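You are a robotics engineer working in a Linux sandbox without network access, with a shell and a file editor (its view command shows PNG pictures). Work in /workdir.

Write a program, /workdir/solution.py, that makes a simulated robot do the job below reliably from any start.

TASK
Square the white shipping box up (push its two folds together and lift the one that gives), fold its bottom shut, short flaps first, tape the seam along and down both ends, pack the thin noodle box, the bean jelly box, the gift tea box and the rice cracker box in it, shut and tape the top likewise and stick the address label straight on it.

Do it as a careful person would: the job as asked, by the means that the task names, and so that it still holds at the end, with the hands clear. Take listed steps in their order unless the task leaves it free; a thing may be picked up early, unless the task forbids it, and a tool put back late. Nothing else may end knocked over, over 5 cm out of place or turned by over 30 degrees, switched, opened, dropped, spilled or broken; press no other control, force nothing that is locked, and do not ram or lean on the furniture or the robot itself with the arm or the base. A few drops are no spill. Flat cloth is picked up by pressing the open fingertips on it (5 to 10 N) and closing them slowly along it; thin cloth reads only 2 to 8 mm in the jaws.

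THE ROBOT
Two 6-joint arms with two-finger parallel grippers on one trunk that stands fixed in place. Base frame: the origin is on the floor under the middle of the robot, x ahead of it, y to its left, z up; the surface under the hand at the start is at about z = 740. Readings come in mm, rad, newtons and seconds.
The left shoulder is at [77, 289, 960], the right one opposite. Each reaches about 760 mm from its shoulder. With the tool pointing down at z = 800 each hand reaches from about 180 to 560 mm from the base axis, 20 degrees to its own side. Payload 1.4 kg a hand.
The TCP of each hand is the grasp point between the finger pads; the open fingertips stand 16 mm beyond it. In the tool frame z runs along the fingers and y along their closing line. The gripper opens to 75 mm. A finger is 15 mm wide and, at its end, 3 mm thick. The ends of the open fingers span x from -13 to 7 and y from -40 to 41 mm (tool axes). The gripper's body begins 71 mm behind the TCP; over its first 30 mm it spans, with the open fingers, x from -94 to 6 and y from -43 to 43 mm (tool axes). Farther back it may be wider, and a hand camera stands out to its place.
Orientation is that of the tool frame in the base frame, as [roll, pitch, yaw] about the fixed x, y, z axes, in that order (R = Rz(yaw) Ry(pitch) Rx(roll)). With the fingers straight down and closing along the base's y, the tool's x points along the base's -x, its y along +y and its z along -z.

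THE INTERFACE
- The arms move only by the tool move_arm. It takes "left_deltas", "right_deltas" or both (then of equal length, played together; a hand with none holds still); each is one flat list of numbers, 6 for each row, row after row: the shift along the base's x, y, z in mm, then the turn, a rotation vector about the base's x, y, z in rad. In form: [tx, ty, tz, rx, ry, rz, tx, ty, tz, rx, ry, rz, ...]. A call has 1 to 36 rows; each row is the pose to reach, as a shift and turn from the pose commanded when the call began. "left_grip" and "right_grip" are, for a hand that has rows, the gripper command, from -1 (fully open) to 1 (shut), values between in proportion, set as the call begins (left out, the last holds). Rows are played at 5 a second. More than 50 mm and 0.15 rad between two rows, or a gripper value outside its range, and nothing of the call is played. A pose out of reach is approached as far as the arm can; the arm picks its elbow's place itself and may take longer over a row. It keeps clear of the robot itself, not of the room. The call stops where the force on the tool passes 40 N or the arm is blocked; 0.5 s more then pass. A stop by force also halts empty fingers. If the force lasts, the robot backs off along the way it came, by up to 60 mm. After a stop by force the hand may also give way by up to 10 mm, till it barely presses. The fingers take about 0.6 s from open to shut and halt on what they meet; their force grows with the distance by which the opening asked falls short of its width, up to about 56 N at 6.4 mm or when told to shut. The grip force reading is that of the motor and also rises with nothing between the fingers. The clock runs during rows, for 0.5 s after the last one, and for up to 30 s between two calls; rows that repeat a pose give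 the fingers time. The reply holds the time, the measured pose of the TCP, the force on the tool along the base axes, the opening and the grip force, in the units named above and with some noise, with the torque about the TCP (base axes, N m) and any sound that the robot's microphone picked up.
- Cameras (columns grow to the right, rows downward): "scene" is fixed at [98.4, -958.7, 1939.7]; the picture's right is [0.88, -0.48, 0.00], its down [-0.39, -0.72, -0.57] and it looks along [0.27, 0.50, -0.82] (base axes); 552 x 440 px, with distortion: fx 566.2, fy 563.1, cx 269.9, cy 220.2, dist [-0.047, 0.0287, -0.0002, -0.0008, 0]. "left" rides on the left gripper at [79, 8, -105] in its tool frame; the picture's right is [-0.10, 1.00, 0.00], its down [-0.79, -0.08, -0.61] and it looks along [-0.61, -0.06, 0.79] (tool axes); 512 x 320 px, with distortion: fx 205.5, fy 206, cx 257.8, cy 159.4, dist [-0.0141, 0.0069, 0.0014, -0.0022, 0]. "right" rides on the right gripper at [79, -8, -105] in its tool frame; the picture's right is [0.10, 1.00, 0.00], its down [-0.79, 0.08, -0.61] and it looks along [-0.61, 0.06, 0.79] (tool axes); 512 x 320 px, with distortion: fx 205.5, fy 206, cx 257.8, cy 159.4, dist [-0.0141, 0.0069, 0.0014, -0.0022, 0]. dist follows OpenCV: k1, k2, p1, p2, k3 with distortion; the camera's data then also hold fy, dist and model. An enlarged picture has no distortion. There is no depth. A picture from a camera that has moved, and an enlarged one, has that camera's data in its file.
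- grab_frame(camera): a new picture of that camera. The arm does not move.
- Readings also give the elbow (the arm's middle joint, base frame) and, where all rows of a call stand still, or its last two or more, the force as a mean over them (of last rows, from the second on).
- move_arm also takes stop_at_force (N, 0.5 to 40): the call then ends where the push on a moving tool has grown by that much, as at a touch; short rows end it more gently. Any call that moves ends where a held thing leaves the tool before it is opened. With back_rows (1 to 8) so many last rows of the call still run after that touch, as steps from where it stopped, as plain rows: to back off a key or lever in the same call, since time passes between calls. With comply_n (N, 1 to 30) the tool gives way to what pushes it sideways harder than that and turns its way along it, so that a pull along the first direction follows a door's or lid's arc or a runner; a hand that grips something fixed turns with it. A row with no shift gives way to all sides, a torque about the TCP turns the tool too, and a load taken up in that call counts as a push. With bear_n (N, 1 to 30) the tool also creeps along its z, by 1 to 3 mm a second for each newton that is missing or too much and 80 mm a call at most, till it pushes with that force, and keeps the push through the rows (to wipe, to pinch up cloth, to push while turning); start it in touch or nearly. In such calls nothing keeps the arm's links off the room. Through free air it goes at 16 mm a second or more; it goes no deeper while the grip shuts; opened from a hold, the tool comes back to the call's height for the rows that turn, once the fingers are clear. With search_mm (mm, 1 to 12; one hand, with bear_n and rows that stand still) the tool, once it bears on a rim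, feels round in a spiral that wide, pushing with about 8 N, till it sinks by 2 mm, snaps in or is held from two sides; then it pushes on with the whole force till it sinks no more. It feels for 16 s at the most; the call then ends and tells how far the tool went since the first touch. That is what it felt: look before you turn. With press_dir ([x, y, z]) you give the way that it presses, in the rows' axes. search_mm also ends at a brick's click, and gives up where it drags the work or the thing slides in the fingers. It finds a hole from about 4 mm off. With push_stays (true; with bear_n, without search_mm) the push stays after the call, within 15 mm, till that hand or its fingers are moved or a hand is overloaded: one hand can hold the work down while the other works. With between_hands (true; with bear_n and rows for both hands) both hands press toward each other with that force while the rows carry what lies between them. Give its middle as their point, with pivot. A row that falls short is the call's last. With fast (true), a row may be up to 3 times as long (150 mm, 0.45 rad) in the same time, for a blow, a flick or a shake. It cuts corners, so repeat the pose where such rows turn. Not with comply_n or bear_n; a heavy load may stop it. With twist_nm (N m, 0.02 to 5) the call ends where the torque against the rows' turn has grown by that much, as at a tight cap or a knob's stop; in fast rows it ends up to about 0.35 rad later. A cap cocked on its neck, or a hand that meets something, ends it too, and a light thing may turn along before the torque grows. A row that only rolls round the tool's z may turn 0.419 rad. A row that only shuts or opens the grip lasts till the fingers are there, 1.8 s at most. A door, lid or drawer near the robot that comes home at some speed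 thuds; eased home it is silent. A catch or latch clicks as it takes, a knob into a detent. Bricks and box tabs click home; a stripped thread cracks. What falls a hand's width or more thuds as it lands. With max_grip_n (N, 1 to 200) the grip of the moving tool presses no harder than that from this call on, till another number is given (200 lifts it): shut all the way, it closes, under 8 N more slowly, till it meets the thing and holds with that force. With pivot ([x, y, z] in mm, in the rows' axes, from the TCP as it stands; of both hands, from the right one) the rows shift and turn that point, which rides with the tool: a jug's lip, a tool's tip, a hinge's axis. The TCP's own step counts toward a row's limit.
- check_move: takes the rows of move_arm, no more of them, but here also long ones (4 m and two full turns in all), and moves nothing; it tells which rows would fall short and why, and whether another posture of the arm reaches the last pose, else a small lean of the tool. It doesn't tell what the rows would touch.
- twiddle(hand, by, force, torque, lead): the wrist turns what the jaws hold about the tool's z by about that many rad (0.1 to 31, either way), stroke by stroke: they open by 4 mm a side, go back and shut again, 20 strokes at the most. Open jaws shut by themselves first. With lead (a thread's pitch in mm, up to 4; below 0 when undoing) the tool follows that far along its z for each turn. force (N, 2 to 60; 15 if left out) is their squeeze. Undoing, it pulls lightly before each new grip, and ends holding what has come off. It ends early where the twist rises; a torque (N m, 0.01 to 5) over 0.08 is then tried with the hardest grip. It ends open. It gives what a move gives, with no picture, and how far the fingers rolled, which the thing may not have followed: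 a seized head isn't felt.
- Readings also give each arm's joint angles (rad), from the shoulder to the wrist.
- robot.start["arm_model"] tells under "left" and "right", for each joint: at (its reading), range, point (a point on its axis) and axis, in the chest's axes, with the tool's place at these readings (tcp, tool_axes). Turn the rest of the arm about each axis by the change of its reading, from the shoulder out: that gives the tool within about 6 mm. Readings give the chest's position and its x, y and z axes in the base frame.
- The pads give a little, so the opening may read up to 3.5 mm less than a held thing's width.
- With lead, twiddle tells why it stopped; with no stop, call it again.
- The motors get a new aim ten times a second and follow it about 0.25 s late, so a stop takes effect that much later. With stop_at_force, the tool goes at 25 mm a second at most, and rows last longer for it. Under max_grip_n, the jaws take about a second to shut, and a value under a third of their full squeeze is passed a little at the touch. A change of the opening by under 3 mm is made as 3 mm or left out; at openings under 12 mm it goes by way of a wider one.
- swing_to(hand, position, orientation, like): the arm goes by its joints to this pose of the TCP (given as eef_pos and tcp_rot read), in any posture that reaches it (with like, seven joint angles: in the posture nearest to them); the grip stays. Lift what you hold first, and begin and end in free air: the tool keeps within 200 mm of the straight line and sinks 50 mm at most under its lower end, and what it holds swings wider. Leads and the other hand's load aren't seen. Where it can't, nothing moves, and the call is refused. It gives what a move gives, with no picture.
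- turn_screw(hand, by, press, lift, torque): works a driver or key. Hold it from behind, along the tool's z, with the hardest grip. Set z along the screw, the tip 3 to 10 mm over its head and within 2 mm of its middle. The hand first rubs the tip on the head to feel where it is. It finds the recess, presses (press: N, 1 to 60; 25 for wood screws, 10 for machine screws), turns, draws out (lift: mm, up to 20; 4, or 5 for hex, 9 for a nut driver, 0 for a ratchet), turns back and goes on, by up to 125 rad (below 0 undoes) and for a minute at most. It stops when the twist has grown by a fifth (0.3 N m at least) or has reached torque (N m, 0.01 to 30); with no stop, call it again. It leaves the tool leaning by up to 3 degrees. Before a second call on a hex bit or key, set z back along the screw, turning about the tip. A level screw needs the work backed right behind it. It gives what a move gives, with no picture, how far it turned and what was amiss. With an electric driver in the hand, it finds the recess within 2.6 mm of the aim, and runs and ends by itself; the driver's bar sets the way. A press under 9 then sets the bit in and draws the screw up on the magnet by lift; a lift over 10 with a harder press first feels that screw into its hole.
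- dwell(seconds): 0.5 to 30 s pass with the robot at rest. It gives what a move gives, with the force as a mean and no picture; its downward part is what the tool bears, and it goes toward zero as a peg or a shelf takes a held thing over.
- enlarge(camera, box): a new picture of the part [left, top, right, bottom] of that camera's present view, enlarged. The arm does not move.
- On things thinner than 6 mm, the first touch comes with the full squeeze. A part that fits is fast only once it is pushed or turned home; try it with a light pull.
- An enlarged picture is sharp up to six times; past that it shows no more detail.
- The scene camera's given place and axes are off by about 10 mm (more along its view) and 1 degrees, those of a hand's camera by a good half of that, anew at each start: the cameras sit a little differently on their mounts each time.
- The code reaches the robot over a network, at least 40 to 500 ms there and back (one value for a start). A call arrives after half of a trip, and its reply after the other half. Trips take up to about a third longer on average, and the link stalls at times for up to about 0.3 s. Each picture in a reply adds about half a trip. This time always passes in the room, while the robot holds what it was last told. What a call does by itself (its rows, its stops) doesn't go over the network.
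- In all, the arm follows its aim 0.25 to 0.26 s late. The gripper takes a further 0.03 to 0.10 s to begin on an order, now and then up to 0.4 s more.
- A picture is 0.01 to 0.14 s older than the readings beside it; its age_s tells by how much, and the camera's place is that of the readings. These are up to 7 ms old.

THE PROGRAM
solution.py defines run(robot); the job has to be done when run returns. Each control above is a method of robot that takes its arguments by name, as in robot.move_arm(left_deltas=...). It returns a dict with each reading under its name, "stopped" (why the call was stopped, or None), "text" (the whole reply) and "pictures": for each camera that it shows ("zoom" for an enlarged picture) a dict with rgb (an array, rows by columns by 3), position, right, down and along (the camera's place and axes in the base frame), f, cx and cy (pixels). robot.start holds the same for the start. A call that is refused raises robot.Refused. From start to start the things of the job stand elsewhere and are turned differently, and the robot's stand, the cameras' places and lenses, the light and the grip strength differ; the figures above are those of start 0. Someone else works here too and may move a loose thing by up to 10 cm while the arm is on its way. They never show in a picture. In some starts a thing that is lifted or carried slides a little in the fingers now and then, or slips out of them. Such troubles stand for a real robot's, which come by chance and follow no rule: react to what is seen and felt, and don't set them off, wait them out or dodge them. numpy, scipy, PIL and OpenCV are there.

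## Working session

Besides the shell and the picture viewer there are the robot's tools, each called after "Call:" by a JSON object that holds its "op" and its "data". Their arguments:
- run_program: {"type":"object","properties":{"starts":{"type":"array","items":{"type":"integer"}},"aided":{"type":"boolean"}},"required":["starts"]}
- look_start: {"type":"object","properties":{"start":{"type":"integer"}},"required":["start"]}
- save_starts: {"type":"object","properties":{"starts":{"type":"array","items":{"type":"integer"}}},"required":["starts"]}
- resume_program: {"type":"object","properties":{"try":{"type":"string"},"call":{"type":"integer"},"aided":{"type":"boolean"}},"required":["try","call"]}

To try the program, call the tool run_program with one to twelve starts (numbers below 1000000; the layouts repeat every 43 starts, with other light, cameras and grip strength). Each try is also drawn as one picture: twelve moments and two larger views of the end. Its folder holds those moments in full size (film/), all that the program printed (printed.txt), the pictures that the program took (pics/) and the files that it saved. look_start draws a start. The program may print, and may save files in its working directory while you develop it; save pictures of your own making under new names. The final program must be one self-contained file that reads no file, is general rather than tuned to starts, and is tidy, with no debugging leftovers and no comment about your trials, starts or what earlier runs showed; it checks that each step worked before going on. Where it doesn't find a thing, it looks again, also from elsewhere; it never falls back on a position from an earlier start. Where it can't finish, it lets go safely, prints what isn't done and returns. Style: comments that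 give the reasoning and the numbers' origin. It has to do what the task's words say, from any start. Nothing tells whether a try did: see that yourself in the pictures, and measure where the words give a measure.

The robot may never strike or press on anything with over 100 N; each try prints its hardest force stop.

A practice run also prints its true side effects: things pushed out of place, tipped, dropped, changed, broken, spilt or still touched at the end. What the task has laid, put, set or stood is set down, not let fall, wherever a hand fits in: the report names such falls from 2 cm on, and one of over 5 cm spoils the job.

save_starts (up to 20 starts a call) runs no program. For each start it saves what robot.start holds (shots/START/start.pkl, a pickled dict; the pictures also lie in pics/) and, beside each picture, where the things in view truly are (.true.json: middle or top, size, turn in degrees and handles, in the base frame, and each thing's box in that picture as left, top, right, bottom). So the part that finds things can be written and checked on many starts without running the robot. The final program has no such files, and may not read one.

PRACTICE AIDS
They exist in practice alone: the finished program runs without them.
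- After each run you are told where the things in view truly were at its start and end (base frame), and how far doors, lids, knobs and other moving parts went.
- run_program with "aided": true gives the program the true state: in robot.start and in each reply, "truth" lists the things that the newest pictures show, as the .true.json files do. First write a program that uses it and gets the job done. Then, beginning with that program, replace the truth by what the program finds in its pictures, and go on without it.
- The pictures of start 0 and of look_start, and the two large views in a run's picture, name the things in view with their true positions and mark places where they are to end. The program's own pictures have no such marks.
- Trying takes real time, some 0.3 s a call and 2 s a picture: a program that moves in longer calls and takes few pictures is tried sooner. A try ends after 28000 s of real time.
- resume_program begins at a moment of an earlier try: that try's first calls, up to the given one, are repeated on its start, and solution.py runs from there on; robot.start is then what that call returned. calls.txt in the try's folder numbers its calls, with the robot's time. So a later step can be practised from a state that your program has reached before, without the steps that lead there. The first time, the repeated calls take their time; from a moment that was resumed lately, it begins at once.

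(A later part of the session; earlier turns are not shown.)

```bash
cd /workdir && cat src/vision.py
```

```text
from core import *


# ---------------------------------------------------------------- seeing

def colour(hue, width=22.0):
    """A channel that is high where a picture has a strong colour of this hue (degrees)."""
    def channel(rgb):
        r, g, b = np.moveaxis(rgb / (rgb.max(2, keepdims=True) + 15), 2, 0)
        x, y = r - (g + b) / 2, 0.866 * (g - b)
        ahead, beside = x * cosd(hue) + y * sind(hue), y * cosd(hue) - x * sind(hue)
        return np.maximum(ahead - 0.4 * np.abs(beside) / np.tan(np.radians(width)), 0)
    return channel


def white(rgb):
    """Brightness on a log scale, so that an edge is as strong in any exposure."""
    return np.log(rgb.min(2) + 25)


def dark(rgb):
    return -np.log(rgb.max(2) + 25)


RED, BROWN, GREEN, BLUE, PURPLE = colour(0, 14), colour(28, 16), colour(120, 30), colour(215), colour(272)


class View:
    """A hand camera's picture without its distortion, and where it was truly taken."""

    def __init__(self, picture, hand, arms, joints, gaps):
        self.hand, self.arms, self.joints, self.gaps = hand, arms, joints, gaps
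        self.focus, self.centre = vec(picture['f'], picture.get('fy', picture['f'])), vec(picture['cx'], picture['cy'])
        lens = np.array([[self.focus[0], 0, self.centre[0]], [0, self.focus[1], self.centre[1]], [0, 0, 1]])
        flat = lambda image: cv2.undistort(image.astype(np.float32), lens, np.array(picture.get('dist', np.zeros(5)), float))
        self.covered = flat(np.ones(picture['rgb'].shape[:2])) > 0.99
        rgb = cv2.GaussianBlur(flat(picture['rgb']), (0, 0), 0.7)
        grey = rgb[(rgb.min(2) > 0.7 * rgb.max(2)) & (rgb.min(2) > 70)].sum(0) + 1      # table, card and walls
        self.rgb = (rgb * grey.mean() / grey).astype(np.float32)
        p, R = arms[hand].chain(joints[hand])[:2]
        axes = Rotation.from_matrix(np.c_[picture['right'], picture['down'], picture['along']]).as_matrix()
        self.mount = R.T @ (picture['position'] - p), R.T @ axes
        self.sag = arms[hand].sag(joints[hand])
        self.images = {}
        self.update()

    def image(self, channel):
        if channel not in self.images:
            self.images[channel] = np.float32(channel(self.rgb))
        return self.images[channel]

    def camera(self, error):
        p, R = self.arms[self.hand].true_pose(self.joints[self.hand], error, self.sag)
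        return p + R @ (self.mount[0] + self.mount[1] @ error[11:14]), R @ self.mount[1] @ expm(error[14:17])

    def update(self):
        """Takes over the arms' present calibration, and masks out what the robot hides."""
        self.place, self.axes = self.camera(self.arms[self.hand].error)
        hidden = np.uint8(~self.covered)
        for h, arm in self.arms.items():
            for part in arm.parts(self.joints[h], self.gaps[h])[:3 if h == self.hand else None]:
                rim = (part[:, None, :3] + (part[:, 3:, None] + 5) * np.vstack([self.axes.T, -self.axes.T])).reshape(-1, 3)
                rim = rim[(rim - self.place) @ self.axes[:, 2] > 15]
                if len(rim) > 2:
                    cv2.fillConvexPoly(hidden, cv2.convexHull(np.int32(self.project(rim).clip(-4000, 4000))), 1)
        hidden[[0, -1]] = hidden[:, [0, -1]] = 1
        self.clear = cv2.dilate(hidden, np.ones((5, 5))) == 0

    def project(self, points, camera=None):
        place, axes = camera or (self.place, self.axes)
        local = (points - place) @ axes
        return local[..., :2] / np.maximum(local[..., 2:], 1) * self.focus + self.centre

    def on_level(self, pixels, height):
        """The points at this height that these pixels show."""
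        rays = np.c_[(pixels - self.centre) / self.focus, np.ones(len(pixels))] @ self.axes.T
        return self.place + rays * (height - self.place[2]) / np.minimum(rays[:, 2:], -1e-3)

    def index(self, pixels):
        rows, columns = self.clear.shape
        return np.clip(pixels[..., 1] + 0.5, 0, rows - 1).astype(int), np.clip(pixels[..., 0] + 0.5, 0, columns - 1).astype(int)

    def detail(self, p):
        """How well the view shows the surroundings of a place on the table."""
        points = p + np.array([(a, b, 0) for a in (-50, 0, 50) for b in (-50, 0, 50)])
        sight = p - self.place
        shown = self.clear[self.index(self.project(points))].mean() * (sight @ self.axes[:, 2] > 30)
        return shown ** 2 * abs(sight[2]) / np.linalg.norm(sight) ** 3

    def sample(self, channel, points):
        """The channel's value at these points; nan where the view does not show them."""
        at = self.index(self.project(points))
        return np.where(self.clear[at], self.image(channel)[at], np.nan)

    def edge_distances(self, channel):
        """For each of 16 directions, the distance (px) to the nearest edge that rises that way."""
        dx, dy = (cv2.Sobel(cv2.GaussianBlur(self.image(channel), (0, 0), 0.7), cv2.CV_32F, *d) for d in ((1, 0), (0, 1)))
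        edges = (cv2.Canny(np.int16(1000 * dx), np.int16(1000 * dy), 130, 200, L2gradient=True) > 0) & self.clear
        angle = np.degrees(np.arctan2(dy, dx))
        return np.array([cv2.distanceTransform(np.uint8(~(edges & (np.abs(wrap(angle - 22.5 * k)) < 20))), cv2.DIST_L2, 3)
                         for k in range(16)]).clip(0, 99)

    def outline(self, points, along, inward, faces):
        """Where a shape's edge points lie in the picture, their normals there, and which of them can be seen."""
        pixels = self.project(points)
        step = self.project(points + along) - pixels
        length = np.linalg.norm(step, axis=-1, keepdims=True) + 1e-9
        normal = step[..., ::-1] * [-1, 1] / length
        normal *= np.where(((self.project(points + inward) - pixels) * normal).sum(-1, keepdims=True) < 0, -1, 1)
        sight = self.place - points
        a, b = ((sight * face).sum(-1) > 0 for face in faces)
        seen = (a ^ b) & (sight @ self.axes[:, 2] < -25) & self.clear[self.index(pixels)]
        return pixels, normal, seen

    def edges_near(self, shape, pose, reach):
        """The strongest edge within `reach` px of each of the shape's points: which points, where, normals, strengths, how many are in view."""
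        pixels, normal, seen = self.outline(*shape.at(pose))
        steps = np.arange(-reach - 1, reach + 1.01, 0.5)
        lines = pixels[:, None] + steps[:, None] * normal[:, None]
        beside = normal[:, None, ::-1] * [1.5, -1.5]
        image = self.image(shape.channel)
        profile = sum(map_coordinates(image, np.moveaxis(lines + k * beside, 2, 0)[::-1], order=1, mode='nearest') for k in (-1, 0, 1)) / 3
        rise = (profile[:, 2:] - profile[:, :-2]) * self.clear[self.index(lines[:, 1:-1])]
        peak = (rise[:, 1:-1] >= rise[:, :-2]) & (rise[:, 1:-1] > rise[:, 2:])
        best = np.argmax(peak * rise[:, 1:-1] * np.exp(-(steps[2:-2] / reach) ** 2), 1) + 1
        a, b, c = (rise[np.arange(len(best)), best + k] for k in (-1, 0, 1))
        offset = steps[best + 1] + 0.25 * np.clip((a - c) / np.minimum(a - 2 * b + c, -1e-9), -2, 2)
        found = np.flatnonzero(seen & (b > 0.025) & (b >= np.maximum(a, c)))
        return found, (pixels + offset[:, None] * normal)[found], normal[found], b[found], seen.sum()


class Shape:
    """A thing's edges as points in its own frame, whose origin lies on the table.

    An edge is (start, end, normal of one face, normal of the other, direction into the thing). It is seen where
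    just one of the faces looks at the camera, and there the channel rises into the thing."""
    wide_shears = (0,)

    def __init__(self, channel, edges, step, leans=1):
        self.channel, self.leans, rows = channel, leans, []
        for a, b, *directions in np.array(edges, float):
            n = max(1, round(np.linalg.norm(b - a) / step))
            rows += [(a + (b - a) * (k + 0.5) / n, unit(b - a), *directions) for k in range(n)]
        self.rows = np.array(rows).transpose(1, 0, 2)

    def at(self, pose):
        """pose: x, y, yaw and, if given, shear, height, roll and pitch (mm, degrees)."""
        x, y, yaw, shear, height, roll, pitch = np.r_[pose, np.zeros(7 - len(pose))]
        frame = np.eye(3)
        frame[[0, self.leans], self.leans] = sind(shear), cosd(shear)
        frame = turn(Z, yaw) @ turn(X, roll) @ turn(Y, pitch) @ frame
        points, along, inward = self.rows[[0, 1, 4]] @ frame.T
        return points + vec(x, y, TABLE + height), along, inward, self.rows[2:4] @ np.linalg.inv(frame)


def cuboid(size, foot=(0, 0, 0)):
    """The edges of a cuboid whose underside's middle is at `foot`."""
    half, edges = vec(*size) / 2, []
    middle = vec(*foot) + half * Z
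    for along, first, second in ((X, Y, Z), (Y, Z, X), (Z, X, Y)):
        for a in (first, -first):
            for b in (second, -second):
                edges.append((middle + (a + b - along) * half, middle + (a + b + along) * half, a, b, -(a + b)))
    return edges


def border(*corners):
    """The edges of a level patch along these corners, which go round it counterclockwise."""
    corners = np.array(corners, float)
    return [(a, b, Z, -Z, unit(cross(Z, b - a))) for a, b in zip(corners, corners[1:])]


def search(shape, views, places, yaws, slack=5.0, shears=(0,)):
    """The poses of the grid that lay the shape's edges on those of the pictures best, within `slack` px; the best first."""
    places = np.c_[places, np.zeros(len(places))]
    turns = [(yaw, shear) for yaw in yaws for shear in shears]
    scores = np.zeros((len(turns), len(places)))
    for view in views:
        distances = view.edge_distances(shape.channel)
        for score, turned in zip(scores, turns):
            points, *rest = shape.at((0, 0, *turned))
            pixels, normal, seen = view.outline(points + places[:, None], *rest)
            direction = np.rint(np.arctan2(normal[..., 1], normal[..., 0]) * 8 / np.pi).astype(int) % 16
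            match = np.maximum(1 - (distances[(direction, *view.index(pixels))] / slack) ** 2, 0)
            score += (seen * (match - 0.3)).sum(1)              # 0.3: what a wrong pose finds by chance
    best = []
    for k in np.argsort(-scores, axis=None)[:400]:
        pose = np.r_[places[k % len(places), :2], turns[k // len(places)]]
        if len(best) < 4 and all(np.abs(pose - other).max() > 17 for other in best):
            best.append(pose)
    return best


def grid(centre, reach, step):
    steps = np.arange(-(reach // step), reach // step + 1) * step
    return np.array([(centre[0] + a, centre[1] + b) for a in steps for b in steps if np.hypot(a, b) <= reach + step / 2])


class Match:
    """A shape's pose, refined on the pictures. spread: how far each of the pose's numbers may plausibly be off."""

    def __init__(self, shape, views, pose, spread=(15, 15, 8), reaches=(7, 4, 2.5)):
        self.shape, self.views = shape, views
        free = np.flatnonzero(spread)
        start = np.r_[pose, np.zeros(7 - len(pose))]
        scale = np.eye(7)[free] * np.array(spread)[free, None]
        x = np.zeros(len(free))
        for reach in reaches:
            self.edges = [view.edges_near(shape, start + x @ scale, reach) for view in views]
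            x = least_squares(lambda x: np.r_[self.misses(start + x @ scale), x], x, loss='cauchy', f_scale=reach / 3.5, max_nfev=12).x
        self.pose = start + x @ scale
        hit = np.abs(self.misses(self.pose)) < 1.2
        self.hits, self.seen = int(hit.sum()), sum(e[4] for e in self.edges)
        self.share = self.hits / max(self.seen, 1)
        self.score = hit @ np.minimum(np.concatenate([e[3] for e in self.edges]) / 0.07, 1) - 0.3 * self.seen      # shadows have soft edges

    def misses(self, pose, cameras=None):
        points = self.shape.at(pose)[0]
        return np.concatenate([((view.project(points[found], cameras and cameras[k]) - pixels) * normal).sum(1)
                               for k, (view, (found, pixels, normal, *_)) in enumerate(zip(self.views, self.edges))])


def best_match(shape, views, poses, **options):
    return max((Match(shape, views, pose, **options) for pose in poses), key=lambda match: match.score)


def nearby(shape, views, guess, good, shears=(0,)):
    """The shape within 30 mm and 9 degrees of the guess, if that share of its edges is found there."""
    poses = search(shape, views, grid(guess, 30, 6), guess[2] + np.arange(-9, 10, 3), 4, shears)
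    match = best_match(shape, views, poses, spread=(15, 15, 8, max(shears)))
    return match if match.hits >= 20 and match.share >= good else None


def around(shape, views, guess, good, shears=(0,)):
    """The shape near the guess, or else as far from it as a push or a slip may have taken it."""
    wide = lambda: search(shape, views, grid(guess, 170, 10), guess[2] + np.arange(-45, 46, 5), 6, shape.wide_shears)
    return nearby(shape, views, guess, good, shears) or best_match(shape, views, wide(), spread=(15, 15, 8, max(shears)))


def locate(shape, views, height, yaws, channel=None, reach=45, allowed=lambda p: True):
    """Finds a coloured thing anywhere on the table: patches of its colour tell where to try its shape."""
    spots = []
    for view in views:
        strong = np.uint8((view.image(channel or shape.channel) > 0.2) & view.clear)
        _, _, stats, middles = cv2.connectedComponentsWithStats(cv2.morphologyEx(strong, cv2.MORPH_CLOSE, np.ones((5, 5))))
        for p, area in zip(view.on_level(middles[1:], TABLE + height), stats[1:, cv2.CC_STAT_AREA]):
            if 15 < area < 25000 and 170 < p[0] < 820 and -900 < p[1] < 500 and allowed(p):
                spots.append(p)
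    spots, matches = np.array(spots), []
    while len(spots) and len(matches) < 4:
        near = np.linalg.norm(spots - spots[:, None], axis=2) < 35
        group = near[near.sum(1).argmax()]
        p, spots = spots[group].mean(0), spots[~group]
        close = sorted(views, key=lambda view: -view.detail(p))[:4]
        matches.append(best_match(shape, close, search(shape, close, grid(p, reach, 7), yaws, slack=4)))
    return max((m for m in matches if allowed(m.pose)), key=lambda m: m.score, default=None)


def flat_carton():
    """The flaps of the flat carton's upper layer; the origin lies under the middle of the lower layer's long wall."""
    edges = []
    for left, right, end in ((-117, 47, 133), (53, 287, 137)):
        at = lambda along, across: (along, across, np.interp(along, [-120, 50], [7.5, 13.5]))
        edges += border(at(right, 56), at(right, end), at(left, end), at(left, 56))
        edges += border(at(left, -56), at(left, -end), at(right, -end), at(right, -56))
    return Shape(white, edges, 12)


def panel(middle, a, b, normal):
    """The edges of a rectangle that reaches by a and by b either way from its middle, seen from one side only."""
    return [(middle + side - along, middle + side + along, normal, 0 * Z, -unit(side)) for side, along in ((a, b), (-a, b), (b, a), (-b, a))]


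class Carton(Shape):
    """The opened carton as white panels between dark slots and creases.

    axis: the way the tube runs; flaps: at which of its ends (-1, 1) the flaps still stand out;
    lids: whether the other ends are shut, rather than left out of the shape."""

    def __init__(self, axis, flaps, lids=True):
        across = Y + Z - axis
        low, high = (137 if end in flaps else 52.3 for end in (-1, 1))
        self.size = 247 * X + 177 * across + (low + high) * axis
        middle, edges = self.size[2] / 2 * Z + (low - high) / 2 * axis, []
        for out, along, far, half, hinge in ((X, across, 123.5, 88.5, 47), (across, X, 88.5, 123.5, 50.5)):
            for n in (out, -out):
                edges += panel(middle + far * n, (half - 1) * along, (hinge - 1) * axis, n)
                for end in flaps:
                    edges += panel(middle + far * n + end * (hinge + 43.5) * axis, (half - 6.5) * along, 42.5 * axis, n)
        for end in {-1, 1} - set(flaps) if lids else ():
            edges += panel(middle + end * 52.3 * axis, 117 * X, 87 * across, end * axis)
        self.shears = (-12, 0, 12) if len(flaps) == 2 else (0,)
        super().__init__(white, edges, 16, leans=int(across.argmax()))


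FLAT = flat_carton()
TUBE, STANDING, BOTTOM_UP = Carton(Y, (-1, 1)), Carton(Z, (-1, 1)), Carton(Z, (-1,))
LYING, OPEN, SHUT = Carton(Y, (-1,)), Carton(Z, (1,)), Carton(Z, ())
WALLS = {BOTTOM_UP: Carton(Z, (-1,), False), SHUT: Carton(Z, (), False)}        # for a carton with half-folded flaps
TUBE.wide_shears = (0, 20, 40, 60)                      # it may have sunk back toward flat
# The gun's blue handle and hub; its x points from the handle to the roller.
GUN = Shape(BLUE, cuboid((128, 22, 32), (-89.5, -18, 13))
            + border(*[(37.5 + 36.5 * cosd(a), 9 + 36.5 * sind(a), 55) for a in range(0, 361, 18)]), 10)
# The white of the label on its feeder; its x points to the red band, which takes the last 14 of its 114 mm.
LABEL = Shape(white, border((43, -38, 75), (43, 38, 75), (-57, 38, 75), (-57, -38, 75), (43, -38, 75)), 8)
GOODS = {'thin noodle box': ((140, 48, 28), BLUE), 'bean jelly box': ((130, 40, 30), PURPLE),
         'gift tea box': ((100, 52, 40), GREEN), 'rice cracker box': ((90, 54, 40), BROWN)}

# What the makers' figures allow an arm's errors to be (see Arm.error).
ERRORS = np.r_[np.radians([1, 1, 1, 3, 3, 3, 0.7, 1.2]), 4, 3, 2, 5, 5, 7, np.radians([0.5, 0.5, 0.5])]
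UNCALIBRATED = dict(spread=(30, 30, 10, 0, 15, 4, 4), reaches=(14, 9, 5, 2.5))


def calibrate(arms, views, guess):
    """Finds both arms' errors, and the flat carton's pose, from views of it. Returns the pose and the views that agree."""
    matches = []
    for view in views:          # at first each view finds the carton by itself, with all six freedoms
        poses = search(FLAT, [view], grid(guess, 90, 12), guess[2] + np.arange(-15, 16, 5), slack=9)
        matches.append(best_match(FLAT, [view], poses[:2], **UNCALIBRATED))
    matches = [m for m in matches if m.share > 0.7 and m.hits > 30]
    if not matches:
        return guess, []
    x = np.r_[np.zeros(34), np.median([m.pose[:3] for m in matches], 0)]
    errors = lambda x: dict(zip(HANDS, x[:34].reshape(2, 17) * ERRORS))

    def misses(x):
        error = errors(x)
        return np.concatenate([m.misses(x[34:], [m.views[0].camera(error[m.views[0].hand])]) for m in matches])

    for scale in (6, 1.5, 0.8):
        # A view's points err together, so three px count as one standard deviation.
        robust = lambda r: np.sign(r) * scale * np.sqrt(np.log1p((r / scale) ** 2))
        x = least_squares(lambda x: np.r_[robust(misses(x)) / 2, x[:34]], x, max_nfev=12).x
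        for h in HANDS:
            arms[h].error = errors(x)[h]
        for view in views:
            view.update()
        matches = [Match(FLAT, [view], x[34:], spread=(1, 1, 0.3), reaches=(scale + 2,)) for view in views]
        matches = [m for m in matches if m.share > 0.6 and m.hits > 15]
        if not matches:
            break
    return x[34:], [m.views[0] for m in matches]


def table_edge(views, flat):
    """The x of the table's near edge, which runs along y: nearer than that, the views show the brown floor."""
    xs = np.arange(120, flat[0], 3.0)
    points = np.array([[(x, y, TABLE) for y in range(-600, 200, 20)] for x in xs])
    brown = np.concatenate([view.sample(BROWN, points) for view in views], 1)
    share = (brown > 0.15).sum(1) / (np.isfinite(brown).sum(1) + 1)
    return xs[share > 0.25].max(initial=xs[0])
```

```bash
cd /workdir && cat src/survey.py
```

```text
from vision import *

# ---------------------------------------------------------------- the job

# Joint angles (degrees) at which a hand is out of the other's way and its camera shows the working place.
WATCH = {'left': (-15, -20, 95, 70, 70, -45), 'right': (-55, 10, 85, 70, 45, -100)}
# Postures, all 120 mm or more over the table, that turn every joint widely and between them show the whole table.
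TOUR = {'left': [(-65, 5, 115, 45, 40, -100), (10, 25, 145, -60, 55, -80), (10, 10, 115, -10, 45, -85), (5, -20, 150, 10, 90, -45),
                 (40, 0, 125, 40, 130, -100), (25, 20, 95, 55, 120, -70), (10, 50, 25, 70, 85, -60), (10, 50, 60, 70, 50, -20),
                 (10, 5, 135, 15, 35, 70), (10, 15, 120, 70, 70, 15), (-50, 30, 105, 75, 55, -35), (5, 20, 110, 75, 40, -95)],
        'right': [(-35, 15, 160, -65, 70, -70), (-35, 0, 160, -50, 55, -70), (-15, 45, 80, 40, 145, -90), (-15, 15, 100, 60, 130, -95),
                  (50, 20, 120, 70, 110, -15), (55, 35, 100, 35, 145, -100), (50, -5, 150, -10, 135, 90), (30, 35, 75, 75, 105, 90),
                  (-50, 20, 130, 75, 45, 65), (-30, 30, 100, 65, 50, 95), (-20, 15, 130, 65, 35, -55), (-45, 45, 70, 60, 35, -95)]}

# Further postures from which to look for a thing that the hands at rest do not see.
ASIDE = {'left': [(10, -15, 85, 65, 100, -50), (10, 25, 60, 70, 70, -20)], 'right': [(-25, -10, 75, 65, 80, -85), (-45, 30, 50, 70, 100, 0)]}


class Block:
    """Something box-shaped on the table. u is its long axis, v = z x u."""

    def __init__(self, pose, size):
        self.pose, self.c, self.yaw, self.size = vec(*pose[:3]), vec(pose[0], pose[1], TABLE), pose[2], vec(*size)
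        self.u, self.v = turn(Z, self.yaw).T[:2]

    def at(self, along, across=0.0, up=0.0):
        """A point measured from the middle of the top."""
        return self.c + along * self.u + across * self.v + (self.size[2] + up) * Z

    def distance(self, points):
        d = np.abs((points - self.c) @ np.c_[self.u, self.v, Z]) - self.size * [0.5, 0.5, 1]
        return np.linalg.norm(np.maximum(d, 0), axis=-1) + np.minimum(d.max(-1), 0)

    def outline(self):
        s = np.linspace(-0.5, 0.5, 11)
        rim = np.array([(a, b) for a in s for b in s if max(abs(a), abs(b)) == 0.5]) * self.size[:2]
        return self.c + rim @ np.array([self.u, self.v])


class Survey(Robot):
    def look(self, *hands):
        views = []
        for h in hands or HANDS:
            picture = self.call('grab_frame', camera=h)['pictures'][h]
            views.append(View(picture, h, self.arm, {k: self.joints(k) for k in HANDS}, {k: self.gap(k) for k in HANDS}))
        return views

    def rest(self, *hands):
        hands = hands or HANDS
        self.swing(**{h: np.radians(WATCH[h]) for h in hands}, hold=1, grip={h: 1 for h in hands})

    def tour(self):
        views = []
        for h in HANDS:
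            for posture in TOUR[h]:
                self.swing(**{h: np.radians(posture)}, hold=2)
                views += self.look(h)
            self.rest(h)
        return views

    def survey(self):
        """Calibrates the arms on the flat carton and finds everything on the table."""
        self.rest()
        for _ in range(3):                      # again if the carton was moved meanwhile
            views = self.look()
            wide = lambda view: search(FLAT, [view], grid((420, -180), 260, 14), range(-135, -44, 6), slack=9)
            first = max((best_match(FLAT, [view], wide(view), **UNCALIBRATED) for view in views), key=lambda m: m.score)
            views += self.tour()
            pose, agreed = calibrate(self.arm, views, first.pose[:3])
            if all(sum(view.hand == h for view in agreed) >= 8 for h in HANDS):
                break
        else:
            raise Trouble('the flat carton is not to be seen')
        self.take_stock(pose, views)

    def take_stock(self, flat, views):
        self.flat = flat
        self.edge = table_edge(views, flat)
        self.gun = self.find_gun(views)
        self.label = self.find_label(views)
        self.goods = {name: self.find_item(name, views) for name in GOODS}

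    def find(self, what, finder, views, good=0.5):
        """The match that finder(views) gives; where it is not sure, the hands look from elsewhere."""
        for more in (self.look, self.look_aside, None):
            match = finder(views)
            self.note('   find', what, match and (match.pose[:4], match.hits, int(match.seen), round(match.score)))  #dev
            if match and match.hits >= 20 and match.share >= good:
                return match
            if more:
                self.rest()
                views = more()
        raise Trouble(f'{what} is not to be seen')

    def look_aside(self):
        views = self.look()
        for h in HANDS:
            for posture in ASIDE[h]:
                self.swing(**{h: np.radians(posture)}, hold=2)
                views += self.look(h)
            self.rest(h)
        return views

    def find_flat(self, views):
        return self.find('the flat carton', lambda views: around(FLAT, views, self.flat, 0.75), views, 0.65).pose[:3]

    def find_gun(self, views, near=None):
        anywhere = lambda views: locate(GUN, views, 40, range(-60, 91, 8), reach=125, allowed=lambda p: p[1] < -330)
        return self.find('the tape gun', lambda views: (near is not None and nearby(GUN, views, near, 0.55)) or anywhere(views), views).pose[:3]

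    def find_label(self, views, near=None):
        anywhere = lambda views: locate(LABEL, views, 75, range(-60, 61, 8), RED, 70, lambda p: p[0] > 380 and -250 < p[1] < 330)
        return self.find('the label', lambda views: (near is not None and nearby(LABEL, views, near, 0.55)) or anywhere(views), views).pose[:3]

    def match_item(self, name, views, near=None):
        size, channel = GOODS[name]
        shape = Shape(channel, cuboid(size), 8)
        return ((near is not None and nearby(shape, views, near, 0.55))
                or locate(shape, views, size[2] / 2, range(0, 180, 12), allowed=lambda p: p[0] > self.edge and p[1] > -330))

    def find_item(self, name, views, near=None):
        return Block(self.find('the ' + name, lambda views: self.match_item(name, views, near), views).pose, GOODS[name][0])

    def check_goods(self, views):
        """Follows the goods that these views show. Returns whether someone has moved one."""
        before = dict(self.goods)
        for name, item in before.items():
            match = self.match_item(name, views, item.pose)
            if match and match.hits >= 20 and match.share >= 0.55:
                self.goods[name] = Block(match.pose, item.size)
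        moved = [(name, item.pose, self.goods[name].pose) for name, item in before.items() if np.linalg.norm(self.goods[name].c - item.c) > 6]  #dev
        if moved: self.note('   MOVED', moved)  #dev
        return any(np.linalg.norm(self.goods[name].c - item.c) > 10 for name, item in before.items())

    def find_box(self, *states):
        """Finds the carton, and returns which of these states it is in."""
        def finder(views):
            near = [nearby(state, views, self.box.pose, 0.42, state.shears) for state in states]
            if not any(near) or max(match.score for match in near if match) < 35:
                near = [around(state, views, self.box.pose, 0.42, state.shears) for state in states]
            return max(filter(None, near), key=lambda match: match.score)

        self.note('box', truth=True)  #dev
        match = self.find('the carton', finder, self.look(), 0.38)
        self.box, self.shear = Block(match.pose, match.shape.size), match.pose[3]
        return match.shape
```

```bash
cd /workdir && cat src/steps1.py
```

```text
from survey import *

LONG, WIDE = 240.0, 170.0           # the carton between its creases; the card adds 3.5 mm all round
SIDE = {'left': -1, 'right': 1}


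def part_of(pose, offset, size):
    """The block that lies at `offset` in the frame of a thing with this pose."""
    return Block(np.r_[pose[:2] + turn(Z, pose[2])[:2, :2] @ offset, pose[2]], size)


def flat_block(pose):
    return part_of(pose, (85, 0), (416, 274, 14))


def gun_blocks(pose):
    return [part_of(pose, (-90, -18), (128, 22, 45)), part_of(pose, (38, 9), (100, 100, 58)), part_of(pose, (110, -25), (88, 75, 58))]


def apart(some, others):
    return min(min(a.distance(b.outline()).min(), b.distance(a.outline()).min()) for a in some for b in others)


def poking(toward, lean, swing=0.0):
    """Fingers leaning `lean` degrees, their tips' edge level, pointing `toward` but turned `swing` degrees away from the robot."""
    away = cross(Z, toward) * np.sign(cross(Z, toward)[0])
    ahead = cosd(swing) * toward + sind(swing) * away
    return tool(sind(lean) * ahead - cosd(lean) * Z, sind(swing) * toward - cosd(swing) * away)


# The outline of the shut fingers: points on their four edges, from the tip up (tool axes).
SHUT_FINGERS = np.array([(x, s * (3 + 0.33 * d), -d) for d in range(0, 50, 2) for s in (-1, 1)
                         for x in (6, -np.interp(d, [0, 24, 38, 52], [7, 22, 33, 50]))])


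def against(p, n, R, edge):
    """The pose in which the shut fingers, their tip beside p, touch a wall that faces n and ends at the height `edge`."""
    points = SHUT_FINGERS @ R.T
    return by_tip(p - (points[points[:, 2] <= edge - p[2]] @ n).min() * n, R)


def raised(pose, by):
    return pose[0] + by * Z, pose[1]


class GunHold:
    """A grip on the gun's handle, `along` mm from the gun's middle, the fingers leaning toward the roll."""
    WEIGHT, CENTRE, ROLLER = 4.7, vec(22, -3, 29), vec(141.5, -50.5, 29)

    def __init__(self, along, lean, camera):
        self.grip = vec(along, -18, 29)
        self.axes = tool(sind(lean) * X - cosd(lean) * Z, camera * X)          # the tool's axes in the gun's

    def in_tool(self, point):
        return (point - self.grip) @ self.axes

    def lying(self, gun, up=0.0, tilt=0.0):
        """The hand's pose at a gun that lies on the table."""
        G = turn(Z, gun[2])
        return vec(gun[0], gun[1], TABLE + up) + G @ self.grip, G @ turn(X, tilt) @ self.axes

    def rolling(self, roller, backward, lean, push=0 * Z):
        """The hand's pose with the roller at this point and the gun upright, its top leaning away from `backward`."""
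        down = -cosd(lean) * Z - sind(lean) * backward
        side = cross(-Z, backward)
        R = np.c_[down, cross(side, down), side] @ self.axes
        return roller - R @ self.in_tool(self.ROLLER), R, push


# Only with the camera toward the roll do the wrist's limits allow taping; the gun has to be parked to suit that grip.
TAPING = GunHold(-53, 18, 1)


class Opening(Survey):
    def obstacles(self, but=None):
        feeder = part_of(self.label, (14, 0), (143, 120, 76))           # with the label's overhang
        return [feeder] + [item for name, item in self.goods.items() if name != but]

    def outward(self, h, p, lean, x=None):
        """Fingers leaning away from the arm's foot, which lengthens its reach."""
        ahead = unit((p - self.arm[h].base) * [1, 1, 0])
        return tool(sind(lean) * ahead - cosd(lean) * Z, -ahead - Z if x is None else x)

    def spare(self, h, pose, blocks, gap=0.0):
        """How far the arm, with its hand at this pose, stays from the blocks."""
        balls = np.vstack(self.arm[h].parts(self.arm[h].posture(pose)[0], gap)[:7])
        return min((block.distance(balls[:, :3]) - balls[:, 3]).min() for block in blocks)

    def in_reach(self, h, pose):
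        """A pose in free air, shifted toward the arm's foot or away from it as far as its reach demands."""
        inward = unit((self.arm[h].base - pose[0]) * [1, 1, 0])
        inward *= 1 if np.hypot(*(pose[0] + pose[1] @ WRIST - self.arm[h].base)[:2]) > 330 else -1
        shifted = lambda by: [(pose[0] + by * inward, pose[1])]
        return shifted(*self.choose(h, shifted, [(by,) for by in range(0, 200, 10)], 0.1))[0]

    def above(self, h, pose, height):
        return self.in_reach(h, raised(pose, TABLE + height - pose[0][2]))

    def lane(self, h, pose, height):
        """The way straight up from a pose to this height, bent toward the arm's foot only where its reach demands."""
        return [self.above(h, pose, z) for z in np.linspace(pose[0][2] - TABLE, height, 5)[1:]]

    # ------------------------------------------------------------ making room

    def choose_station(self):
        """Where the carton is worked on: near the table's edge, clear of the things on the left, and in the left arm's reach."""
        def merit(station):
            things = self.obstacles()
            turning = min(block.distance(vec(*station[:2], TABLE)) for block in things) - 152       # half the carton's diagonal
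            spare = min(apart([flat_block(station)], things) - 5, turning - 10, self.left_lean(station)[1])
            return min(spare, 20) - abs(station[1] + 235) / 8 - station[0] / 8

        nearest = np.clip(self.edge + 115, 400, 450)
        stations = [vec(x, y, -90) for x in (nearest, nearest + 20) for y in range(-295, -210, 10)]
        self.station = max((s for s in stations if np.linalg.norm(s[:2] - self.arm['left'].base[:2]) < 685), key=merit)

    def choose_parking(self):
        """A pose for the gun, right of the carton and of the hand at its fold, in which the taping grip can take it."""
        keep_off = [flat_block(self.flat), part_of(self.station, (115, 0), (476, 274, 14))]
        spots = []
        for out in range(430, 521, 15):
            for bearing in range(-76, -39, 3):
                for yaw in bearing + vec(70, 76, 84):
                    grip = self.arm['right'].base + turn(Z, bearing) @ (out * X)
                    gun = np.r_[(grip - turn(Z, yaw) @ TAPING.grip)[:2], yaw]
                    if gun[0] + 22 > self.edge + 35:                    # its weight well on the table
                        spots.append((min(apart(gun_blocks(gun), keep_off), 35) - abs(bearing + 55) / 3 - abs(out - 460) / 8, gun))
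        for _, gun in sorted(spots, key=lambda spot: -spot[0]):
            if self.room('right', [TAPING.lying(gun, up) for up in (0, 45)]) > 0.14:
                return gun
        raise Trouble('there is no place to park the tape gun')

    def take_gun(self, hold, tilt=0.0):
        """Grips the gun where it lies. Returns False if it is not as expected, so that the caller plans anew."""
        at = lambda up: hold.lying(self.gun, up, tilt)
        self.swing(right=self.above('right', at(0), 150), hold=1, grip={'right': -0.7})
        before, self.gun = self.gun, self.find_gun(self.look('right'), self.gun)
        if np.abs(self.gun - before)[:3].max() > 10:
            return False
        self.move(right=at(45))
        self.settle(right=at(45))
        self.move(right=at(2), speed=50)
        self.grip('right', 1, 6, max_grip_n=200)
        if not 14 < self.gap('right') < 28:                             # the handle is 22 mm thick
            self.grip('right', -0.7)
            self.move(right=at(60))
            return False
        self.arm['right'].load = (hold.WEIGHT, hold.in_tool(hold.CENTRE))
        return True

    def lay_gun(self, hold, gun):
        self.move(right=hold.lying(gun, 22))
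        self.settle(right=hold.lying(gun, 22), within=3, tries=1)
        self.move(right=hold.lying(gun, 2), speed=40)
        self.arm['right'].load, self.arm['right'].works_at = (0.0, 0 * Z), TIP * Z
        self.move(right=hold.lying(gun, 1))
        self.grip('right', -0.7)
        self.move(right=[hold.lying(gun, 45), self.above('right', hold.lying(gun), 150)], hold=1)
        self.gun = gun

    def shift_gun(self, targets):
        """Carries the gun, just off the table, to the first of the targets that is in reach."""
        for _ in range(4):
            way = lambda target, hold, tilt: [hold.lying(self.gun, 0, tilt), hold.lying(self.gun, 45, tilt), hold.lying(target), hold.lying(target, 45)]
            target, hold, tilt = self.choose('right', way, [(target, GunHold(-72, lean, -1), tilt) for tilt in (0, -6, -12, -18)
                                                            for target in targets for lean in (0, 15, 30, 43)], 0.1)
            self.note('shift gun', self.gun, target, hold.axes[:, 2], tilt)  #dev
            if self.take_gun(hold, tilt):
                self.move(right=hold.lying(self.gun, 24, tilt), speed=60)
                self.lay_gun(hold, target)
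                self.gun = self.find_gun(self.look('right'), target)
                self.note('gun lies', self.gun, truth=True)  #dev
                if np.linalg.norm(self.gun[:2] - target[:2]) < 15 and abs(self.gun[2] - target[2]) < 6:
                    return
        raise Trouble('the tape gun does not go where it should')

    def make_room(self):
        self.home = self.gun
        self.choose_station()
        self.parking = self.choose_parking()
        self.shift_gun([self.parking])

    def dragging(self, h, start, shift, others, gap=0.0):
        """The way on which the fingertips, pressed on a thing's top, draw it along; None if there is no room for the hand."""
        end, push = start + shift, 1.5 * unit(shift) - 5 * Z
        for lean in range(0, 57, 8):
            at = lambda p, push=0 * Z: (*by_tip(p, self.outward(h, start, lean)), push)
            way = [at(start + 30 * Z), at(start + 8 * Z), at(start - 2 * Z, -5 * Z), at(start - 2 * Z, push), at(end - 2 * Z, push), at(end), at(end + 50 * Z)]
            if self.room(h, way, gap) > 0.08 and min(self.spare(h, at(p), others, gap) for p in (start, (start + end) / 2, end)) > 5:
                return way
        return None

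    def drag(self, grip, **ways):
        self.swing(**{h: self.above(h, way[0], 150) for h, way in ways.items()}, grip={h: grip for h in ways})
        self.move(**{h: way[0] for h, way in ways.items()})
        self.move(**{h: way[1:] for h, way in ways.items()}, speed=70)

    def left_stop(self, flat, how, off=0.0, up=0.0, push=0.0):
        """The left fingertips at the left fold; on the table they press down, so that they do not ride over it."""
        block = flat_block(flat)
        tip = block.c - (208 + off) * block.u + up * Z
        return (*by_tip(tip, poking(block.u, *how)), push * block.u - (up <= 0) * (2 + push / 5) * Z)

    def left_lean(self, flat):
        """The lean and swing in which the left hand best gets at the left fold, and how far it then stays from other things."""
        options = []
        for how in ((30, 0), (32, 25), (32, 45), (38, 0), (38, 25), (38, 45), (46, 25), (30, -20), (22, 0)):
            room = self.room('left', [self.left_stop(flat, how, *at) for at in ((10, 25), (-15, 0))])
            spare = min(100 * room, self.spare('left', self.left_stop(flat, how, 10), self.obstacles()))
            options.append((how, min(spare, 20)))
            if spare > 12:
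                break
        return max(options, key=lambda option: option[1])

    def drag_flat(self):
        """Draws the flat carton toward the station: by both ends if there is room for the left hand, which also turns it."""
        others, block = self.obstacles() + gun_blocks(self.gun), flat_block(self.flat)
        for share in (1, 0.6, 0.3):
            goal = flat_block(self.flat + share * (self.station - self.flat))
            way = lambda h, along: self.dragging(h, block.at(along, 0, min(0, along + 35) / 28), goal.at(along) - block.at(along), others, 75)
            for along in (175, 140, 100):
                left, right = way('left', -along), way('right', along)
                if left and right:
                    self.note('two', share, along)  #dev
                    return self.drag(-1, left=left, right=right)
        way = self.dragging('right', block.at(0), 50 * block.u + 30 * unit(goal.c - block.c), others, 75)
        if not way:
            raise Trouble('no hand gets at the flat carton')
        self.drag(-1, right=way)

    def lay_out(self):
        """Brings the flat carton to the station."""
        for _ in range(9):
            self.rest()
            views = self.look()
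            self.flat = self.find_flat(views)
            if self.check_goods(views):
                self.choose_station()
            miss = np.abs(self.flat - self.station)
            self.note('flat', self.flat, self.station, truth=True)  #dev
            if miss[:2].max() < 16 and miss[2] < 6 and self.left_lean(self.flat)[1] > 3:
                return
            self.drag_flat()
        raise Trouble('the flat carton does not slide to the working place')

    # ------------------------------------------------------------ squaring

    def right_fold(self, flat, how, angle, off=0.0, push=0.0, up=0.0):
        """The right fingertips on the right fold when the carton has opened to this angle."""
        block = flat_block(flat)
        steep = np.interp(angle, [2, 70, 90, 110], [1, 35, 60, 75])     # along the diagonal at first, then from above
        out = cosd(steep) * block.u + sind(steep) * Z
        corner = block.c + (38 + WIDE * cosd(angle)) * block.u + (2.5 + WIDE * sind(angle) + up) * Z
        return (*by_tip(corner + off * out, poking(-block.u, *how)), -push * out)

    def at_folds(self, flat, angle):
        """Brings the hands over the two folds of the carton, which is open to this angle. Returns their poses there, as functions."""
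        lean = self.left_lean(flat)[0]
        how = self.choose('right', lambda *how: [self.right_fold(flat, how, a, 12) for a in (angle, 50, 90, 140)], [(20, 0), (20, 15), (22, 30)], 0.1)
        stop, fold = (lambda *a: self.left_stop(flat, lean, *a)), (lambda *a, **k: self.right_fold(flat, how, *a, **k))
        self.swing(left=self.above('left', stop(10), 110), right=self.in_reach('right', fold(angle, 9, up=85)), grip={'left': 1, 'right': 1})
        self.move(left=stop(10, 20), right=fold(angle, 9, up=12))
        return stop, fold

    def crack_open(self, height):
        """Pushes the two folds together and lifts the right one. Returns the hands' poses, or None if the carton stayed flat.

        height: of the right fingertips over the table. They have to meet the crease itself: 2 mm higher they
        slip over the fold, lower they only push the under layer."""
        flat = self.flat.copy()
        stop, fold = self.at_folds(flat, 2)
        self.move(left=stop(10, -1), right=fold(2, 9, up=-13), speed=40)
        crease = self.tip('right')[2] + height
        up = crease - TABLE - 8.4
        for _ in range(8):
            self.move(right=fold(2, 6, up=up), speed=40)
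            miss = crease - self.tip('right')[2]
            if abs(miss) < 0.5:
                break
            up += 0.8 * miss
        self.note('crease', crease, _, miss)  #dev
        self.move(left=stop(-22, -1), speed=20)                         # pushes the carton on to the right fingertips
        flat[:2] += 5 * flat_block(flat).u[:2]
        self.move(left=stop(0, -1, 5), right=fold(2, push=5, up=up - 1))
        self.move(left=stop(0, -1, 11), right=fold(5, push=11), hold=1)
        span = lambda: np.linalg.norm(self.tip('right') - self.tip('left'))
        before = span()
        if before > 390:
            self.move(left=[stop(0, -1, push) for push in (22, 22, 22, 11, 11)],
                      right=[fold(a, push=push) for a, push in ((7, 22), (17, 22), (17, 22), (20, 11), (36, 11))], speed=50, hold=1)
        self.note('span', before, before - span(), truth=True)  #dev
        if 6 < before - span() < 35:                                    # open to 30 degrees, the diagonal is 14 mm shorter
            return stop, fold
        self.move(left=stop(0, -2, 3), right=fold(20 if before > 390 else 10, push=3), speed=60)
        self.move(left=[stop(8, 30), stop(8, 90)], right=[self.in_reach('right', fold(15, 25, up=up)) for up in (0, 70)], speed=50)
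        self.rest()
        return None

    def bend_over(self, stop, fold, angle):
        """Bends the carton from this angle on to its stop at 135 degrees; after 8 s there, it springs back to about square."""
        self.move(left=stop(0, -2, 5), right=[fold(a, push=6) for a in np.linspace(angle, 82, 4)], speed=70)
        self.move(left=stop(0, -1, 1), right=fold(93, push=9))
        self.move(left=[stop(12, 15), stop(45, 90), stop(160, 170)])
        self.move(right=[fold(a, push=7) for a in (105, 120, 134)], speed=60, hold=40)
        self.note('over', truth=True)  #dev
        self.move(right=[fold(a, push=push) for a, push in ((120, 4), (105, 2), (97, 0))] + [fold(97, up=25)], speed=50)
        self.move(right=self.above('right', fold(97), 260))
        self.rest()

    def square(self):
        """Opens the flat carton to a tube."""
        for height in (8.5, 7.7, 9.2, 8.3, 7.0, 10.0):
            self.lay_out()
            hands = self.crack_open(height)
            if hands:
                self.bend_over(*hands, 45)
                self.box = Block(self.flat, TUBE.size)
                return
        raise Trouble('the flat carton does not open')

    def square_again(self):
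        """Bends a tube that leans back toward flat over once more."""
        angle = min(90 - self.shear, 80)
        stop, fold = self.at_folds(self.box.pose, angle)
        self.move(left=stop(10, -1), right=fold(angle, 9), speed=40)
        self.move(left=stop(-3, -1), speed=20)
        self.bend_over(stop, fold, angle)

    def tumble(self, pinch, high, low, ahead, bias=0.0):
        """Tips the carton a quarter turn away from the robot: pinched off its middle by its ends, it swings by its own weight.

        pinch: across and height of the fingertips; they rise to `high`, go `ahead` of the station and sink to `low`.
        bias: how much higher the right ones take it, which presses a leaning tube toward square."""
        box, station = self.box, Block(self.station, (0, 0, 0))

        def at(h, how, p, u, off=0.0, push=0.0):
            inward = -SIDE[h] * u
            return (*by_tip(p + SIDE[h] * bias / 2 * Z - (LONG / 2 + 4 + off) * inward, poking(inward, *how)), push * inward)

        start = box.c + pinch[0] * box.v + pinch[1] * Z
        top, end = station.at(0, ahead, high), station.at(0, ahead, low)
        over = lambda p: p * [1, 1, 0] + (TABLE + 200) * Z
        how = {h: self.choose(h, lambda *how: [at(h, how, over(start), box.u, 50), at(h, how, start, box.u), at(h, how, top, station.u),
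                                               at(h, how, over(end), station.u, 50)],
                              [(a, s) for s in (0, 20, 35) for a in (38, 46, 54)]) for h in HANDS}
        taking = lambda *a, **k: {h: at(h, how[h], start, box.u, *a, **k) for h in HANDS}
        both = lambda p, *a, **k: {h: at(h, how[h], p, station.u, *a, **k) for h in HANDS}
        self.swing(**{h: self.in_reach(h, at(h, how[h], over(start), box.u, 50)) for h in HANDS}, grip={'left': 1, 'right': 1})
        self.move(**taking(14))
        self.settle(**taking(14))
        self.move(**taking(-6), speed=30)
        self.move(**taking(push=9.5))
        self.note('pinch', truth=True)  #dev
        self.move(**both(top, push=9.5), speed=60, hold=6)
        self.note('top', truth=True)  #dev
        self.move(**both(end, push=9), speed=30)
        self.move(**{h: [both(end)[h], both(end, 30)[h]] for h in HANDS}, speed=60)
        self.move(**{h: self.in_reach(h, pose) for h, pose in both(over(end), 50).items()})
        self.rest()
        self.box = Block(self.station, box.size)
```

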